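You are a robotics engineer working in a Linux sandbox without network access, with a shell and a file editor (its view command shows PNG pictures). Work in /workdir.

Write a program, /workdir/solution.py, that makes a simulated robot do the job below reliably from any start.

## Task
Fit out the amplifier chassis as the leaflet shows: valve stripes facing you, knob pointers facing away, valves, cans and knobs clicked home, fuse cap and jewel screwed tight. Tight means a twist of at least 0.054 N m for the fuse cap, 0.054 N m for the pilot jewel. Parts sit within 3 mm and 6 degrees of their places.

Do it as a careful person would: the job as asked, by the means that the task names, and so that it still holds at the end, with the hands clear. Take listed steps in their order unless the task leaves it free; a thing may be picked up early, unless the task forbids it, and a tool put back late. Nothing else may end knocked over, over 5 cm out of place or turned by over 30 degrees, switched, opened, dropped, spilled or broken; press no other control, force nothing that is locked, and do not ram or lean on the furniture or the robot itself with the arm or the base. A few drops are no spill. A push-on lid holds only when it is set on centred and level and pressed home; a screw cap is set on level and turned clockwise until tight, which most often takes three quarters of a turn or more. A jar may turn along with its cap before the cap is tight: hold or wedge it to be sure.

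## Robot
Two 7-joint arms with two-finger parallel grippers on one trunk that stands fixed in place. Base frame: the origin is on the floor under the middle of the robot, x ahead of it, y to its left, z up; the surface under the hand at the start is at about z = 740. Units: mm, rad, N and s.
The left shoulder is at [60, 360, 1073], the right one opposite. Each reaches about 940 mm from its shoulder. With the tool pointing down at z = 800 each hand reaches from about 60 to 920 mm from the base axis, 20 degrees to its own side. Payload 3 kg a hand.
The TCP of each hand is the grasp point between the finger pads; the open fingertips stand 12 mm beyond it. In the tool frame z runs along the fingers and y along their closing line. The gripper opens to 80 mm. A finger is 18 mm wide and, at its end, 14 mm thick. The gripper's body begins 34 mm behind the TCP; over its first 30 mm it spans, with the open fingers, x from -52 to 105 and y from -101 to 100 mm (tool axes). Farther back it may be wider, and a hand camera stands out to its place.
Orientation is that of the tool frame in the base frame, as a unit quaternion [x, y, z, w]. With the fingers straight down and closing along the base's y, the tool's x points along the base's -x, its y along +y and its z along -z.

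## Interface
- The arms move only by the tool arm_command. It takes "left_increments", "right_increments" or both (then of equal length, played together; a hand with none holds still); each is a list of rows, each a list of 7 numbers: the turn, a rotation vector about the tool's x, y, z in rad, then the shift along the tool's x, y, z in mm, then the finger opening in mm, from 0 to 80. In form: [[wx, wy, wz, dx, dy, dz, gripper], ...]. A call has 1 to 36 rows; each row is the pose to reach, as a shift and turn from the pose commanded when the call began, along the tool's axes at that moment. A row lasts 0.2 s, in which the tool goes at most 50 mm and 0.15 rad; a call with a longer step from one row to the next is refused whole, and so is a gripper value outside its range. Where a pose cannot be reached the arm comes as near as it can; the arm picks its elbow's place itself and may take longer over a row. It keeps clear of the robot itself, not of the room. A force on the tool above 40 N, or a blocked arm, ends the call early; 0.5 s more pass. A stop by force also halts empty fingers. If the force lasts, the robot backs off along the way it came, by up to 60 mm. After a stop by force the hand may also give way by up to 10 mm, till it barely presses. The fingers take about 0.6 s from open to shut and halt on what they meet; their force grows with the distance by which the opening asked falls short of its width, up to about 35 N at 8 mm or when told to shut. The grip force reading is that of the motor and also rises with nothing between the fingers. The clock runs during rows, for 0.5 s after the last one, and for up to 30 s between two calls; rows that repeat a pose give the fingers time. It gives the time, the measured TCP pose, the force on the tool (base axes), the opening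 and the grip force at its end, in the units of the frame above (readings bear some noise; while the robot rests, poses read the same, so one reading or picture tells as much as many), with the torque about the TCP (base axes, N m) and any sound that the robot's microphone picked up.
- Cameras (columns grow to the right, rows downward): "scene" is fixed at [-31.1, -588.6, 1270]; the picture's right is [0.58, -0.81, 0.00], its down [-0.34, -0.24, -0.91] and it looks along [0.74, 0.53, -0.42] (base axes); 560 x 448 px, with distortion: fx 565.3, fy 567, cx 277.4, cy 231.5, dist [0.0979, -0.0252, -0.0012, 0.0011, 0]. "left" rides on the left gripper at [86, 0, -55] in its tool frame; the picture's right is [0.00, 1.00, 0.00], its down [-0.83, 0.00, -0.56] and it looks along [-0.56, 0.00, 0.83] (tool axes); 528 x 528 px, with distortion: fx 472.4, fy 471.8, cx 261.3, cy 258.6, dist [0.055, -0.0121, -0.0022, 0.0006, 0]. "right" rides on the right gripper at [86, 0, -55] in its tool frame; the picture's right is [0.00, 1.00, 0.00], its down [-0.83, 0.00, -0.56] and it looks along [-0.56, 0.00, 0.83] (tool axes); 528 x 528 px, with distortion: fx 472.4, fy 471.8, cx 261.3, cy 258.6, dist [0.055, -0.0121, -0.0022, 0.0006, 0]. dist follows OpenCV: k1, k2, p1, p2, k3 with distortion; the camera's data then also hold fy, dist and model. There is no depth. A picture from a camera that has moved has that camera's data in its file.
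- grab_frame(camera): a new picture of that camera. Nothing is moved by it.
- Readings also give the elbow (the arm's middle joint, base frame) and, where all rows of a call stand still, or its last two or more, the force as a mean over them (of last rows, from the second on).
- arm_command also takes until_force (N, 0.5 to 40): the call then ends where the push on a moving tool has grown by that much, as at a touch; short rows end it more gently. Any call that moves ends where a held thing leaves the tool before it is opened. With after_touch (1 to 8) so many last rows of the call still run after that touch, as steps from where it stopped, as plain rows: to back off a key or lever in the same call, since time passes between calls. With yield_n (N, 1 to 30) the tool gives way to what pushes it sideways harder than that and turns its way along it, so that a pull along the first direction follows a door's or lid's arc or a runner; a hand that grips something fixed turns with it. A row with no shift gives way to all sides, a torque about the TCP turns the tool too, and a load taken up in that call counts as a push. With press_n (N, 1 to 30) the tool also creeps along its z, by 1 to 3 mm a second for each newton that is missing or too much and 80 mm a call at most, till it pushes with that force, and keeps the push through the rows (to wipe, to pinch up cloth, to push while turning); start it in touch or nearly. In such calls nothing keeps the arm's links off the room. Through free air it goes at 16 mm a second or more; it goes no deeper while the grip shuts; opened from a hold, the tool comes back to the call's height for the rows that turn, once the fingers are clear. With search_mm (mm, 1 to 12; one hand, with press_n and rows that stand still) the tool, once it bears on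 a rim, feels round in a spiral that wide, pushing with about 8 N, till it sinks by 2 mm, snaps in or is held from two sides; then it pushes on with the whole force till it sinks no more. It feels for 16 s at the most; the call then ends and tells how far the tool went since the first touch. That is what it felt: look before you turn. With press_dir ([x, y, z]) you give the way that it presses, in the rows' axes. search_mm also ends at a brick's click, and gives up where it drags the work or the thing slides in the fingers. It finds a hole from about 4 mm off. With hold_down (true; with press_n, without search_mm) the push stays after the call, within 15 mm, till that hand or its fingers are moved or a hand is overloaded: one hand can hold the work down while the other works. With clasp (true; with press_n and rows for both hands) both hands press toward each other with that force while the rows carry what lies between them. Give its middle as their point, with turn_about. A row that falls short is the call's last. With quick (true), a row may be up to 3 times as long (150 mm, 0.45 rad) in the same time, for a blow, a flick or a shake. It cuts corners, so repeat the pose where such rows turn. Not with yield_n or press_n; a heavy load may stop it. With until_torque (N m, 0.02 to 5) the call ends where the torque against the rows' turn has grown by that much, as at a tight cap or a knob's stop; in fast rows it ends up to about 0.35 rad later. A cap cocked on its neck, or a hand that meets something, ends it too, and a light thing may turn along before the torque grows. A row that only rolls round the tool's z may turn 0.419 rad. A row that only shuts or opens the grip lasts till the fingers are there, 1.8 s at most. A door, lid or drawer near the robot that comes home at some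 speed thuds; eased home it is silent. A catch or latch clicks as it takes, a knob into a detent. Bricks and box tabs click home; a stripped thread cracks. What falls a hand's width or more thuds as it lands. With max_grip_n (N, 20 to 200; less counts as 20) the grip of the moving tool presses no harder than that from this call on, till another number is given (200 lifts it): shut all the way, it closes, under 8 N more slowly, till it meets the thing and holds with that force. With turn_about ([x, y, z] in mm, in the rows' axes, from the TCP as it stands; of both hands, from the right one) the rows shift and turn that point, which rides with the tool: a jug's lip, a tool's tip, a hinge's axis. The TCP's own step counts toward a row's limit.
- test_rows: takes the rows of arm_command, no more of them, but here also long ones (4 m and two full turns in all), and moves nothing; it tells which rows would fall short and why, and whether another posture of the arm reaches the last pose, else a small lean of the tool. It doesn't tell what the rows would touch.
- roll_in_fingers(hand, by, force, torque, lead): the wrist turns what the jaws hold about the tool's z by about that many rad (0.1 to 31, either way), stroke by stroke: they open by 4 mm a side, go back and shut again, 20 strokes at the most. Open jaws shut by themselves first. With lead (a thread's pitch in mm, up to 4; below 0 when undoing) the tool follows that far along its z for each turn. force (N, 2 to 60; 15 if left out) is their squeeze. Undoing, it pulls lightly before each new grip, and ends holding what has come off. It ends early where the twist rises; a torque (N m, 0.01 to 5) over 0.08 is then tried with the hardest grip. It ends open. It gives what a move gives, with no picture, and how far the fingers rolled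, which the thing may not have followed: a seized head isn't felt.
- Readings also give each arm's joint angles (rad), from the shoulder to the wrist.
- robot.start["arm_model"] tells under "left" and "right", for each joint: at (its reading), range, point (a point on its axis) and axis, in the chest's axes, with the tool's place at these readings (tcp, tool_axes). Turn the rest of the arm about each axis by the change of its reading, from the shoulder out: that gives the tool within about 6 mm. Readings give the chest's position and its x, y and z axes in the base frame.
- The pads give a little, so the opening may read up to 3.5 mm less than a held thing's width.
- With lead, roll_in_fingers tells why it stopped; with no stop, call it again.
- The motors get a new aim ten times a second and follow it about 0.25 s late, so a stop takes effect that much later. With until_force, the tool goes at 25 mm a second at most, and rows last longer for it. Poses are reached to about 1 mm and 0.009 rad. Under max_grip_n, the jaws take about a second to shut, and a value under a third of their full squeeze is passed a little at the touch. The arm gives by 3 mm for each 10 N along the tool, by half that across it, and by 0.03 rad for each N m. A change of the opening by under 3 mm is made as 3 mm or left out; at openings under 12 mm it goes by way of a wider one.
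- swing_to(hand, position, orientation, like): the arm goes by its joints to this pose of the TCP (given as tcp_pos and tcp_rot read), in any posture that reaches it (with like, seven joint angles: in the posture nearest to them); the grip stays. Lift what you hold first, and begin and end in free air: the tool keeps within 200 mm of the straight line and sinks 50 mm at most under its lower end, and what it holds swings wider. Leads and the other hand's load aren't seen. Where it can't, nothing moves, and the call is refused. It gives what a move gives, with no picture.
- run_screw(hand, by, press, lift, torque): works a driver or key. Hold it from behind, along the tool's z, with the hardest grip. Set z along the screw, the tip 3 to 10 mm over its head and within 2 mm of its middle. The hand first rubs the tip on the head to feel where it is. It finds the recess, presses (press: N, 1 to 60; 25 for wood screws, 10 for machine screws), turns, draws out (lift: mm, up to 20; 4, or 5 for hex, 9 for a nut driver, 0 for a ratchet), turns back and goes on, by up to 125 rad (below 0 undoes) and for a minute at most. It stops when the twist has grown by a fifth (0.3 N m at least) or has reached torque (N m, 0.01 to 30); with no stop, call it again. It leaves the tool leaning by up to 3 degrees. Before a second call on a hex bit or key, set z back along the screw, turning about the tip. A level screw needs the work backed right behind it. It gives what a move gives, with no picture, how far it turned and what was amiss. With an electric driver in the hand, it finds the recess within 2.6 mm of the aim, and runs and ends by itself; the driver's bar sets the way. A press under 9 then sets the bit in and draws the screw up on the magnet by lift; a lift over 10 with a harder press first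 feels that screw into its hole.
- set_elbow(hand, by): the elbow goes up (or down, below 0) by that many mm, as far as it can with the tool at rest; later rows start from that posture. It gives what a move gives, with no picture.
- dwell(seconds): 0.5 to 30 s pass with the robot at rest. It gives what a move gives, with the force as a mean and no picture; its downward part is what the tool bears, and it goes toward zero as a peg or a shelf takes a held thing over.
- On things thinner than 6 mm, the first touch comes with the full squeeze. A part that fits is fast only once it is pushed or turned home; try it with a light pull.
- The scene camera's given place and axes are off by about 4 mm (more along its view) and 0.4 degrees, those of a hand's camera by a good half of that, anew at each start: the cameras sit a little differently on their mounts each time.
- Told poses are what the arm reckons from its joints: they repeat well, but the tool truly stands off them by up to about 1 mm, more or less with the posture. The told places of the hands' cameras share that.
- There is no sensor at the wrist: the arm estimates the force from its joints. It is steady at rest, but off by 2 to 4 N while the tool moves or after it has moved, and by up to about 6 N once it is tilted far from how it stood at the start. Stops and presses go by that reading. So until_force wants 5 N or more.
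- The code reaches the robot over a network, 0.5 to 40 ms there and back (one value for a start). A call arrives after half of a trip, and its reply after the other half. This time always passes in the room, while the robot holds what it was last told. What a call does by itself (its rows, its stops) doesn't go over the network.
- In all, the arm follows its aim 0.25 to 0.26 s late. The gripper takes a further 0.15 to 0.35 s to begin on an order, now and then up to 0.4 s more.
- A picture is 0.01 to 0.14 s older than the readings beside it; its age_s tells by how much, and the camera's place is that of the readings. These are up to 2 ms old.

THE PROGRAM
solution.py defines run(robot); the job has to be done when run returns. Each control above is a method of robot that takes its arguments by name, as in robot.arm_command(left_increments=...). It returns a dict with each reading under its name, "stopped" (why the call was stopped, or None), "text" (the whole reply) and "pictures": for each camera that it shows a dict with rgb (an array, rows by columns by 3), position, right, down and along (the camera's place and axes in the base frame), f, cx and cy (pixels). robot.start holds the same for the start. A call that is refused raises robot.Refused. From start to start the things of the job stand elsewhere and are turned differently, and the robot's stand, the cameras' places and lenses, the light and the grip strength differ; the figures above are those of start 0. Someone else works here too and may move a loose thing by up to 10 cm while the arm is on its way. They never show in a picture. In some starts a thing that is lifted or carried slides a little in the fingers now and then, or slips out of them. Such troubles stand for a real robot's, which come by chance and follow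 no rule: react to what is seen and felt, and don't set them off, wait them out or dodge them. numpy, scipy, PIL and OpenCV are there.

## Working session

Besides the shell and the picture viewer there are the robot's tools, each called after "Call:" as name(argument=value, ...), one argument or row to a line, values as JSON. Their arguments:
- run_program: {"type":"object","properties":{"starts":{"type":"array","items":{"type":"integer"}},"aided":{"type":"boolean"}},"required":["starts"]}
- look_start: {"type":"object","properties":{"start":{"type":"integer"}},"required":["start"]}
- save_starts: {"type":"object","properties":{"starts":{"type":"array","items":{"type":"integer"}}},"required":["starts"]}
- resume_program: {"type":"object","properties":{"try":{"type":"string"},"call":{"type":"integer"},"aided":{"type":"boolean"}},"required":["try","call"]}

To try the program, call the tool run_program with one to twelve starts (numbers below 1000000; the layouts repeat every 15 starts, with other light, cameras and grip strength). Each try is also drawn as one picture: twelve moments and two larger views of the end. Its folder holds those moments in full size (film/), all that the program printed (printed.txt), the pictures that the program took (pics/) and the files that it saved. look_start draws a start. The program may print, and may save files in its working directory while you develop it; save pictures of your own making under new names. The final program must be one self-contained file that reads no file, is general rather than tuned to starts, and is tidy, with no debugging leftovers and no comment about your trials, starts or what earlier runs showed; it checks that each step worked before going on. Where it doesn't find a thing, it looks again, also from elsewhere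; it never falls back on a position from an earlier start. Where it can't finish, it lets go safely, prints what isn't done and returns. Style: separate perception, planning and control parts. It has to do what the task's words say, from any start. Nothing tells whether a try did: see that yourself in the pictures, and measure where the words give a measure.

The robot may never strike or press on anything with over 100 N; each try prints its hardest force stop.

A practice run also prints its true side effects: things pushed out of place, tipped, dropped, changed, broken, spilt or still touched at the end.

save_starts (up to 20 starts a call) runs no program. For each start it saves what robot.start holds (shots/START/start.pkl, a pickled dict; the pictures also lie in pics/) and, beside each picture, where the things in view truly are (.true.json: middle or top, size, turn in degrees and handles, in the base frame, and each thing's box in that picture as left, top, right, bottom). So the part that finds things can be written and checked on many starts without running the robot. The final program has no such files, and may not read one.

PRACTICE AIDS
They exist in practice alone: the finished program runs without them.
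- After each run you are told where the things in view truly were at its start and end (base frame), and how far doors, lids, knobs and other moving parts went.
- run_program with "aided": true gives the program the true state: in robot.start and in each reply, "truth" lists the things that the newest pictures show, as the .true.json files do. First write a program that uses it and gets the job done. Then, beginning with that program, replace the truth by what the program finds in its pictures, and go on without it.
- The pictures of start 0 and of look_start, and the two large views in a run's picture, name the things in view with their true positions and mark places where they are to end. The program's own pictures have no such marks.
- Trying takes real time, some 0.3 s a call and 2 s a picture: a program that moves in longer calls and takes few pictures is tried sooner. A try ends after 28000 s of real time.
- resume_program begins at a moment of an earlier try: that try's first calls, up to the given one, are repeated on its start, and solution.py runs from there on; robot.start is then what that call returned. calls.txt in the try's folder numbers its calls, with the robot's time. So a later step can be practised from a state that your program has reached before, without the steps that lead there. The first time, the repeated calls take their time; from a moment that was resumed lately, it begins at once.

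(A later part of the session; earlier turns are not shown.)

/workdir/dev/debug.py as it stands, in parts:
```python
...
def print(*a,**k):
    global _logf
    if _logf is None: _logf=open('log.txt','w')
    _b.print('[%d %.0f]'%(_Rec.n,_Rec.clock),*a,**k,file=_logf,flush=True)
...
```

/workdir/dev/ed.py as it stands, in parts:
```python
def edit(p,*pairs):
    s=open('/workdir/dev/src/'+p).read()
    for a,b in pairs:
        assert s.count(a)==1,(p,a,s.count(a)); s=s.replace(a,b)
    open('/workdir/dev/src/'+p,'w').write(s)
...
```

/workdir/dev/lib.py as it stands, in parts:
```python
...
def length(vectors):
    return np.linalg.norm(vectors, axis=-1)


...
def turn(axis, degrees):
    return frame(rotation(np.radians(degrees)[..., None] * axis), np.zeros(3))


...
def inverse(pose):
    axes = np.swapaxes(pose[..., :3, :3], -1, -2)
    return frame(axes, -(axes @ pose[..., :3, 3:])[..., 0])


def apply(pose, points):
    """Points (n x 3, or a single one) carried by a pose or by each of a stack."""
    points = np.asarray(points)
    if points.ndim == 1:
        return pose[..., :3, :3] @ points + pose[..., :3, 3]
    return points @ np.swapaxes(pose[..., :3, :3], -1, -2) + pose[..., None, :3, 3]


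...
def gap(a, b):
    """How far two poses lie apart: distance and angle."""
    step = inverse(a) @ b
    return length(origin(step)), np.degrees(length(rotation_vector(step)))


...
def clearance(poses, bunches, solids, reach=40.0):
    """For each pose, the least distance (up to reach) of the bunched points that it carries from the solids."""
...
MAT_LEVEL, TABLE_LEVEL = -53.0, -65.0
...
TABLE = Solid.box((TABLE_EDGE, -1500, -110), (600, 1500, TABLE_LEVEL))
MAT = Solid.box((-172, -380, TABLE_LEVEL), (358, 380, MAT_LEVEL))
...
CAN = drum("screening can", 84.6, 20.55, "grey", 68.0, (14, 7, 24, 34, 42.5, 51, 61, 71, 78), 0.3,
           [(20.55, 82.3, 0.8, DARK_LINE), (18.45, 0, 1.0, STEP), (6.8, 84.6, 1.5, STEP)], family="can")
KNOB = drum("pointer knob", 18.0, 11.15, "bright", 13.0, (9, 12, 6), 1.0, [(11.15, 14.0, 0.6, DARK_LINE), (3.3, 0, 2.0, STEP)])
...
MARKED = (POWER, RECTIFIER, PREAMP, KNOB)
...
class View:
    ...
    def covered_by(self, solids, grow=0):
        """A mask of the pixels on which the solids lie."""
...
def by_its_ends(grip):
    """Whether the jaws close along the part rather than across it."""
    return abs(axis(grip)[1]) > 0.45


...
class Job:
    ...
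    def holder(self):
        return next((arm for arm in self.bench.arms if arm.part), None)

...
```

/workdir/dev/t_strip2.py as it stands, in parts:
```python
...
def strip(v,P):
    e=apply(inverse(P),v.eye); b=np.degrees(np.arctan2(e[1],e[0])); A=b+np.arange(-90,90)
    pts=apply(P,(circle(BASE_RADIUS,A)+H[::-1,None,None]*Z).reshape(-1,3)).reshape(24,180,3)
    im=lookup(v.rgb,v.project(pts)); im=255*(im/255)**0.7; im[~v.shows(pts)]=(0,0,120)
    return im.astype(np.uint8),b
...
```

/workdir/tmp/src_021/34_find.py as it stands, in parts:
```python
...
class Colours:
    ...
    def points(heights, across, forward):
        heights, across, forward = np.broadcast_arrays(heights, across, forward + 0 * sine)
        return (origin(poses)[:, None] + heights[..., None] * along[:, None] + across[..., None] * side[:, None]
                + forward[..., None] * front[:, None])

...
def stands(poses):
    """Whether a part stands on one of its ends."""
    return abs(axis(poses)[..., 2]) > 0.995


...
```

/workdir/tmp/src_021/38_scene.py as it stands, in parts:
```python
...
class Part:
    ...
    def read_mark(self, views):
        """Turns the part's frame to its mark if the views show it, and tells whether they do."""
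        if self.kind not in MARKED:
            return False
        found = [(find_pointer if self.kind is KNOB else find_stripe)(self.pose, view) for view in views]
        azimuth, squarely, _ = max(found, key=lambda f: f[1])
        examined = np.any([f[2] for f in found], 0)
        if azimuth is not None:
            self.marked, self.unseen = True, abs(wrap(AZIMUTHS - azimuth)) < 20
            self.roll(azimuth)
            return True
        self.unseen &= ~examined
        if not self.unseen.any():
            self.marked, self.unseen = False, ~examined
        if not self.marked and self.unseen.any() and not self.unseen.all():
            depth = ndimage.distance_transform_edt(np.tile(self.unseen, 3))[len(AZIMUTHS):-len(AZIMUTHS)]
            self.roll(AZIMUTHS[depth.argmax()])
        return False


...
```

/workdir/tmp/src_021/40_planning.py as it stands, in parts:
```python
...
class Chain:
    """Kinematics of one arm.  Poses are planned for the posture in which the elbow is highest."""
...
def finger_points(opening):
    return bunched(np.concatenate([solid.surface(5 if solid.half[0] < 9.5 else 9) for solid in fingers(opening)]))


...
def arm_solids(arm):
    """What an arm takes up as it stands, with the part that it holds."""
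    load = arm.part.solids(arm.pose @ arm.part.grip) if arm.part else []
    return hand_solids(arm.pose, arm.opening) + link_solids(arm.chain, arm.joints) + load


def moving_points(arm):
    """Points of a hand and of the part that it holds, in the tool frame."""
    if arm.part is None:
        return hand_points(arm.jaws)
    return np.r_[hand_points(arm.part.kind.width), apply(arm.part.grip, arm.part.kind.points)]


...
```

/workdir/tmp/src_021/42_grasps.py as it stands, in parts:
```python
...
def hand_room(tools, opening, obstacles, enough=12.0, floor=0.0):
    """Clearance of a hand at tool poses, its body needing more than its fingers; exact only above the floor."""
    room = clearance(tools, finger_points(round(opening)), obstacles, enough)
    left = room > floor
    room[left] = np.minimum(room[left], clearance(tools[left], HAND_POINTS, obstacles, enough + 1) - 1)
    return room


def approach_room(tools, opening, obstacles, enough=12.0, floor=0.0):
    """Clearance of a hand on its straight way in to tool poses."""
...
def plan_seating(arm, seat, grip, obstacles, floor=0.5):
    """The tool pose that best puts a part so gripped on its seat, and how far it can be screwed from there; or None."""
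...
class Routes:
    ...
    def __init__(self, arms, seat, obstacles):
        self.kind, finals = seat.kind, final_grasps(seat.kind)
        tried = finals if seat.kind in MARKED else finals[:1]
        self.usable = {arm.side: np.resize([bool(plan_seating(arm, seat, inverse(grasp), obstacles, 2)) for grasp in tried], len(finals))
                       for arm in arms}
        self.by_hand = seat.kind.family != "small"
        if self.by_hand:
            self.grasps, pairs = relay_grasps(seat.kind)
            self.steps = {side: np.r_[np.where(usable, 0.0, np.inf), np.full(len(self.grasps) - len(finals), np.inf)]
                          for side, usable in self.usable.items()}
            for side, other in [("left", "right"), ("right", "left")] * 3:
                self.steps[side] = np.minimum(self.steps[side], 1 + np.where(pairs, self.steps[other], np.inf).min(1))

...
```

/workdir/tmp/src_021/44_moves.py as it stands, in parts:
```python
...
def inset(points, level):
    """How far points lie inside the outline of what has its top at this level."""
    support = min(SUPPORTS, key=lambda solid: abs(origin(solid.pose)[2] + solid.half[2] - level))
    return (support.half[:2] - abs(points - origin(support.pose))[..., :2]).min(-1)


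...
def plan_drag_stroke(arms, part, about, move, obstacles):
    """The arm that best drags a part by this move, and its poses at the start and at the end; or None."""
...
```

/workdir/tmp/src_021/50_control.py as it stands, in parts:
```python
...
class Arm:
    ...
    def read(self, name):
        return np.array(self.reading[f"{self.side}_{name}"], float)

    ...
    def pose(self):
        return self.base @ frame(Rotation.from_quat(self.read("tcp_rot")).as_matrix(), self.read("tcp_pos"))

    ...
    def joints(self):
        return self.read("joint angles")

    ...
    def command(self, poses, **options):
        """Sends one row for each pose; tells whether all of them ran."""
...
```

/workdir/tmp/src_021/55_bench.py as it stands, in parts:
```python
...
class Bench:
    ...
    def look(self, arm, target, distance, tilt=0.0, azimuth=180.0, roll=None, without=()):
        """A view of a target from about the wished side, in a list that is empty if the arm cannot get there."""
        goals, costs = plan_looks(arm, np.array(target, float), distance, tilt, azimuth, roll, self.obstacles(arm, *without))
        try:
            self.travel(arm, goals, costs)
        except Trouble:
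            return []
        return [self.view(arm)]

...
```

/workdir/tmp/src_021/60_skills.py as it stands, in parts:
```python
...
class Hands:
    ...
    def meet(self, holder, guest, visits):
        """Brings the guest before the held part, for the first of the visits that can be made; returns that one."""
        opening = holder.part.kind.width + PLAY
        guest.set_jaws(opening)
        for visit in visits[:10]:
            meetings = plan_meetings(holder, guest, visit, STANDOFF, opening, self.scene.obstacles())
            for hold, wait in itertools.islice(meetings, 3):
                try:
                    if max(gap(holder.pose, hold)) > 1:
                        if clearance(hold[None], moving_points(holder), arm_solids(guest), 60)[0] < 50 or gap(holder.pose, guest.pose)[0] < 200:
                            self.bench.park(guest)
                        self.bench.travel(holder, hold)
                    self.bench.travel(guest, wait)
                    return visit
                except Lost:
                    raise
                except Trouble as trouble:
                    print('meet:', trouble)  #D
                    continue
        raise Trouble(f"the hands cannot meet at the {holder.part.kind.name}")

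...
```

```bash
cd /workdir/dev; cat build.py; awk 'length>135 {print FILENAME":"FNR": "length": "$0}' src/*.py | grep -v "#D"; grep -n -B3 "^# ====" ../solution.py | head -80
```

```text
import sys,glob
# build.py [final | extra files...]  -> solution.py ; always writes dev/lib.py (importable)
src=''.join(open(f).read() for f in sorted(glob.glob('/workdir/dev/src/*.py')))
open('/workdir/dev/lib.py','w').write(src)
a=sys.argv[1:]
if a==['lib']: sys.exit()
if a==['final']: src=''.join(l for l in src.splitlines(True) if not l.rstrip().endswith('#D'))
else:
    src+=open('/workdir/dev/debug.py').read()+''.join('\n'+open(f).read() for f in a)
open('/workdir/solution.py','w').write(src.rstrip()+'\n')
compile(src,'s','exec'); print(len(src.splitlines()),'lines')
src/34_find.py:40: 137:         self.open = cv2.copyMakeBorder((~view.covered_by(view.hands, 4))[2:-2, 2:-2].astype(np.float32), 2, 2, 2, 2, cv2.BORDER_CONSTANT)
src/34_find.py:91: 163:         patches.append((colour, points(end, disc[:, 0], disc[:, 1]), (60 if sign > 0 and kind is not CAN else 20) * outer * weight * np.maximum(sign * cosine, 0)))
src/40_planning.py:199: 136:         wide, passable = (np.all(room > np.minimum(most, (ends + slope * from_ends).min(0))) for most, slope in ((12, 0.15), (5, 0.02)))
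src/40_planning.py:206: 149:         if joints is None or abs(joints[-1] - goal_joints)[4:].max() > 1.7 or abs(joints[-1, Chain.SWIVEL]) > max(1.3, abs(joints[0, Chain.SWIVEL])):
src/42_grasps.py:47: 159:     return not by_its_ends(inverse(grasp)) and -12 < station < 8 and (-26 if kind is KNOB else -15) < pitch < 16 and (kind.family != "valve" or abs(roll) < 50)
src/42_grasps.py:71: 142:     return np.minimum(clearance(tools, finger_points(round(opening)), obstacles, 15), 2.5 * hand_room(tools @ turn(Z, 9), opening, obstacles))
src/42_grasps.py:119: 137:         self.usable = {arm.side: np.resize([bool(plan_seating(arm, seat, inverse(grasp), obstacles, 2)) for grasp in tried], len(finals))
src/42_grasps.py:172: 141:     doubt = back / 3.5 + abs(skew) / 8 + (lean / 50) ** 2 + sideways / 25 + overhang / 6 + 0.8 * (stands(part.pose) & (station > kind.crown))
src/42_grasps.py:216: 147:     room = np.min([approach_room(tools, opening, others, 7), hand_room(tools, kind.width, others), 3 * hand_room(tools, opening, [TABLE, MAT])], 0)
src/44_moves.py:57: 141:             strokes = (plan_drag_stroke(arms, part, about, share * whole, obstacles) for share in (1, 0.6, 0.3) if share * length(whole) > 9)
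src/44_moves.py:92: 137:         room = np.minimum(clearance(poses, kind.points, others, 70), inset(apply(poses, [0 * Z, kind.length * Z]), MAT_LEVEL).min(1) + 5)
src/50_control.py:68: 138:         return max(kind.width - 8, 2.0) < self.opening < (np.hypot(kind.width, kind.length) if kind.family == "small" else kind.width + 4)
src/50_control.py:129: 139:         self.command(np.array([self.pose] * 8) if path is None else path, press_n=force, press_dir=(-self.pose[2, :3]).tolist(), **options)
src/55_bench.py:143: 147:             views = [view for azimuth in (side, side + 180) for view in self.look(arm, part.middle + 6 * Z, distance, 35, azimuth, without=[part])]
src/60_skills.py:110: 144:                         if clearance(hold[None], moving_points(holder), arm_solids(guest), 60)[0] < 50 or gap(holder.pose, guest.pose)[0] < 200:
17-from scipy.spatial.transform import Rotation
18-
19-
20:# =============================================================================
21-# Geometry
22:# =============================================================================
--
220-    return least
221-
222-
223:# =============================================================================
224-# The hand, the chassis and the parts
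225:# =============================================================================
--
385-            Seat(CAP, shift(*FUSE_HOLDER, 10.5), SCREWED, 21, 6, 1.2)]
386-         + [Seat(KNOB, shift(x, y, 1), CLICKED, 13, 10, 1.2) for x, y in SHAFTS])
387-
388:# =============================================================================
389-# Perception: pictures and the chassis
390:# =============================================================================
--
555-    return unpack(fit.x) if np.median(abs(fit.fun)) < 1.0 else None
556-
557-
558:# =============================================================================
559-# Perception: fitting the shape of a part to pictures
560:# =============================================================================
--
832-    return fit_edges(kind, pose, [view], near_to(pose, kind, 1.0, 1.5), (1.6, 1.0, 0.6), others)
833-
834-
835:# =============================================================================
836-# Perception: finding loose parts
837:# =============================================================================
--
1138-    return chosen
1139-
1140-
1141:# =============================================================================
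1142-# Perception: stripes, pointers and what else lies on the table
1143:# =============================================================================
--
1283-        self.footprints = [Footprint(depth_inside(~core) <= radius, top) for core, radius, top in cores if core.any()]
1284-
1285-
1286:# =============================================================================
1287-# Perception: what is known of the bench
1288:# =============================================================================
--
1390-        self.clutter.update(colours, self.loose)
1391-        return fresh
1392-
1393:# =============================================================================
1394-# Planning: the arms
1395:# =============================================================================
--
1637-
1638-
1639-
1640:# =============================================================================
1641-# Planning: grasps
1642:# =============================================================================
--
1879-    return best
1880-
1881-
1882:# =============================================================================
1883-# Planning: lifting, dragging and setting down
1884:# =============================================================================
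--
2014-    return best
2015-
2016-
2017:# =============================================================================
2018-# Control: one arm
2019:# =============================================================================
--
2150-        return self.robot.grab_frame(camera=self.side)["pictures"][self.side]
2151-
2152-
```

```bash
cd /workdir/dev; export OMP_NUM_THREADS=1; PYTHONPATH=. python3 - <<'EOF'
from ed import *
edit('34_find.py',
("""        self.open = cv2.copyMakeBorder((~view.covered_by(view.hands, 4))[2:-2, 2:-2].astype(np.float32), 2, 2, 2, 2, cv2.BORDER_CONSTANT)
""","""        self.open = np.pad(~view.covered_by(view.hands, 4)[2:-2, 2:-2], 2).astype(np.float32)
"""),
("""        patches.append((colour, points(end, disc[:, 0], disc[:, 1]), (60 if sign > 0 and kind is not CAN else 20) * outer * weight * np.maximum(sign * cosine, 0)))
""","""        area = (60 if sign > 0 and kind is not CAN else 20) * outer * np.maximum(sign * cosine, 0)
        patches.append((colour, points(end, disc[:, 0], disc[:, 1]), weight * area))
"""))
edit('40_planning.py',
("""        wide, passable = (np.all(room > np.minimum(most, (ends + slope * from_ends).min(0))) for most, slope in ((12, 0.15), (5, 0.02)))
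""","""        wide, passable = (np.all(room > np.minimum(most, (ends + slope * from_ends).min(0)))
                          for most, slope in ((12, 0.15), (5, 0.02)))
"""),
("""        if joints is None or abs(joints[-1] - goal_joints)[4:].max() > 1.7 or abs(joints[-1, Chain.SWIVEL]) > max(1.3, abs(joints[0, Chain.SWIVEL])):
""","""        if (joints is None or abs(joints[-1] - goal_joints)[4:].max() > 1.7
                or abs(joints[-1, Chain.SWIVEL]) > max(1.3, abs(joints[0, Chain.SWIVEL]))):
"""))
edit('42_grasps.py',
("""    return not by_its_ends(inverse(grasp)) and -12 < station < 8 and (-26 if kind is KNOB else -15) < pitch < 16 and (kind.family != "valve" or abs(roll) < 50)
""","""    from_above = -12 < station < 8 and (-26 if kind is KNOB else -15) < pitch < 16
    return from_above and not by_its_ends(inverse(grasp)) and (kind.family != "valve" or abs(roll) < 50)
"""),
("""    return np.minimum(clearance(tools, finger_points(round(opening)), obstacles, 15), 2.5 * hand_room(tools @ turn(Z, 9), opening, obstacles))
""","""    to_open = clearance(tools, finger_points(round(opening)), obstacles, 15)
    return np.minimum(to_open, 2.5 * hand_room(tools @ turn(Z, 9), opening, obstacles))
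"""),
("""        self.usable = {arm.side: np.resize([bool(plan_seating(arm, seat, inverse(grasp), obstacles, 2)) for grasp in tried], len(finals))
                       for arm in arms}
""","""        self.usable = {arm.side: np.resize([bool(plan_seating(arm, seat, grip, obstacles, 2)) for grip in tried], len(finals))
                       for arm in arms}
"""),
("""        tried = finals if seat.kind in MARKED else finals[:1]
""","""        tried = inverse(finals if seat.kind in MARKED else finals[:1])
"""),
("""    doubt = back / 3.5 + abs(skew) / 8 + (lean / 50) ** 2 + sideways / 25 + overhang / 6 + 0.8 * (stands(part.pose) & (station > kind.crown))
""","""    high_up = stands(part.pose) & (station > kind.crown)
    doubt = back / 3.5 + abs(skew) / 8 + (lean / 50) ** 2 + sideways / 25 + overhang / 6 + 0.8 * high_up
"""),
("""    room = np.min([approach_room(tools, opening, others, 7), hand_room(tools, kind.width, others), 3 * hand_room(tools, opening, [TABLE, MAT])], 0)
""","""    room = np.min([approach_room(tools, opening, others, 7), hand_room(tools, kind.width, others),
                   3 * hand_room(tools, opening, [TABLE, MAT])], 0)
"""))
edit('44_moves.py',
("""            strokes = (plan_drag_stroke(arms, part, about, share * whole, obstacles) for share in (1, 0.6, 0.3) if share * length(whole) > 9)
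""","""            strokes = (plan_drag_stroke(arms, part, about, share * whole, obstacles)
                       for share in (1, 0.6, 0.3) if share * length(whole) > 9)
"""),
("""        room = np.minimum(clearance(poses, kind.points, others, 70), inset(apply(poses, [0 * Z, kind.length * Z]), MAT_LEVEL).min(1) + 5)
""","""        on_mat = inset(apply(poses, [0 * Z, kind.length * Z]), MAT_LEVEL).min(1)
        room = np.minimum(clearance(poses, kind.points, others, 70), on_mat + 5)
"""))
edit('50_control.py',
("""        return max(kind.width - 8, 2.0) < self.opening < (np.hypot(kind.width, kind.length) if kind.family == "small" else kind.width + 4)
""","""        widest = np.hypot(kind.width, kind.length) if kind.family == "small" else kind.width + 4
        return max(kind.width - 8, 2.0) < self.opening < widest
"""),
("""        self.command(np.array([self.pose] * 8) if path is None else path, press_n=force, press_dir=(-self.pose[2, :3]).tolist(), **options)
""","""        path = np.array([self.pose] * 8) if path is None else path
        self.command(path, press_n=force, press_dir=(-self.pose[2, :3]).tolist(), **options)
"""))
edit('55_bench.py',
("""            views = [view for azimuth in (side, side + 180) for view in self.look(arm, part.middle + 6 * Z, distance, 35, azimuth, without=[part])]
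""","""            views = [view for azimuth in (side, side + 180)
                     for view in self.look(arm, part.middle + 6 * Z, distance, 35, azimuth, without=[part])]
"""))
edit('60_skills.py',
("""                        if clearance(hold[None], moving_points(holder), arm_solids(guest), 60)[0] < 50 or gap(holder.pose, guest.pose)[0] < 200:
""","""                        room = clearance(hold[None], moving_points(holder), arm_solids(guest), 60)[0]
                        if room < 50 or gap(holder.pose, guest.pose)[0] < 200:
"""),
("""                except Trouble as trouble:
                    print('meet:', trouble)  #D
""","""                except Trouble:
                    import sys; print('meet:', sys.exc_info()[1])  #D
"""))
edit('38_scene.py',("azimuth, squarely, _ = max(found, key=lambda f: f[1])","azimuth = max(found, key=lambda f: f[1])[0]"))
import glob
for f in sorted(glob.glob('src/*.py'))[1:]:
    s=open(f).read(); open(f,'w').write('\n\n'+s.strip('\n')+'\n')
EOF
python3 build.py; (time timeout 540 bash runmock.sh 5 0.04 1 7) 2>&1 | tail -20 | cut -c1-250; cat rundet.sh
```

```text
2793 lines
1 5 seated 16/16 sim 1364 cpu 86 calls 781 pics 174 elbows 16 MB 161 {'slide': 1}
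7 5 seated 16/16 sim 1722 cpu 119 calls 947 pics 215 elbows 38 MB 162 {'slide': 3}

real	2m18.223s
user	3m58.810s
sys	0m0.328s
python3 build.py lib; export OMP_NUM_THREADS=1; python3 t_det.py 0 1 2 3 4 5 > ../tmp/a.txt & python3 t_det.py 6 7 8 9 10 11 > ../tmp/b.txt; wait; cat ../tmp/a.txt ../tmp/b.txt
```

```bash
cd /workdir/dev; (time timeout 560 bash rundet.sh) 2>&1 | tail -30 | cut -c1-200; rm -rf /workdir/tmp/src_021; cp -r src /workdir/tmp/src_021; python3 build.py final; python3 -c "
import ast;ast.parse(open('/workdir/solution.py').read())"; grep -nE "#D|LOG|ALL\b|TRUTH|GRIP\(|SHOW|SKIP|OVERTIME|open\(|pickle|sys" ../solution.py
```

```text
6 0.9 12.8 power valve [115. 254.   2.] t0 e[ 0.2 -0.3 -1.5] a1 c0.23 e0.34
   screening can [ -59. -409.  -40.] t97 e[ 0.4 -2.9 -4.8] a5 c0.62 e0.30
   pointer knob [-121. -297.  -44.] t0 e[ 1.8 -3.3  1.9] a88 c0.58 e0.31
   pointer knob [-133. -349.  -44.] t0 e[ 3.8 -0.9  1.8] a87 c0.65 e0.31
   pointer knob [-185.  -27.  -51.] t42 e[ 4.  -2.7 -3.3] a45 c0.52 e0.32
   pilot jewel [  89. -420.  -55.] t90 e[ 1.5  0.6 -0.5] a141 c0.69 e0.40
   rivals pilot j[-24  71]0.27/0.29 power v[-24 452]0.39/0.21
7 0.9 12.5 pointer knob [  19. -333.  -43.] t0 e[-1.1 -0.4  1.6] a88 c0.65 e0.26
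   pointer knob [ 132. -394.  -50.] t39 e[-2.8  2.9 -3.5] a89 c0.37 e0.33
   pointer knob [-149. -231.  -43.] t0 e[2.1 2.4 1.7] a88 c0.62 e0.33
   pointer knob [  74. -301.  -43.] t0 e[ 1.2 -0.9  1.6] a90 c0.61 e0.34
   rivals power v[ 68 282]0.39/0.29 power v[ 67 283]0.39/0.28
8 0.9 12.2 screening can [   0. -387.  -34.] t90 e[-0.2 -1.2  4.2] a4 c0.70 e0.36
   rivals power v[-36 325]0.37/0.22 power v[-22 328]0.34/0.21
9 0.8 13.0 pointer knob [-184. -317.  -51.] t40 e[-0.8 -3.2 -3. ] a89 c0.46 e0.45
   pointer knob [ -21. -366.  -44.] t0 e[-2.   2.   1.8] a90 c0.61 e0.32
   pointer knob [  61. -394.  -56.] t0 e[-2.8 -3.3  1.9] a83 c0.62 e0.31
   rivals power v[-103  192]0.41/0.25 power v[-140  170]0.34/0.24
10 1.3 19.6 pointer knob [-162.   -4.  -43.] t0 e[ 2.7 -2.   1.2] a88 c0.63 e0.28
   pointer knob [-138.   48.  -43.] t0 e[ 0.1 -2.2  1.2] a89 c0.72 e0.23
   pointer knob [-147. -135.  -43.] t0 e[2.5 0.8 1.3] a89 c0.57 e0.33
   rivals rectifi[-175  484]0.45/0.31 rectifi[-176  481]0.47/0.21
11 0.8 11.2 power valve [-171.    3.  -38.] t89 e[0.3 0.3 0.5] a12 c0.60 e0.41
   pointer knob [-167.  -62.  -45.] t0 e[ 2. -2.  3.] a89 c0.64 e0.46
   pointer knob [-149. -219.  -45.] t0 e[0.7 0.5 3. ] a88 c0.74 e0.23
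   rivals power v[148 226]0.40/0.36 power v[151 227]0.39/0.27

real	1m28.368s
user	2m49.945s
sys	0m1.855s
2699 lines
```

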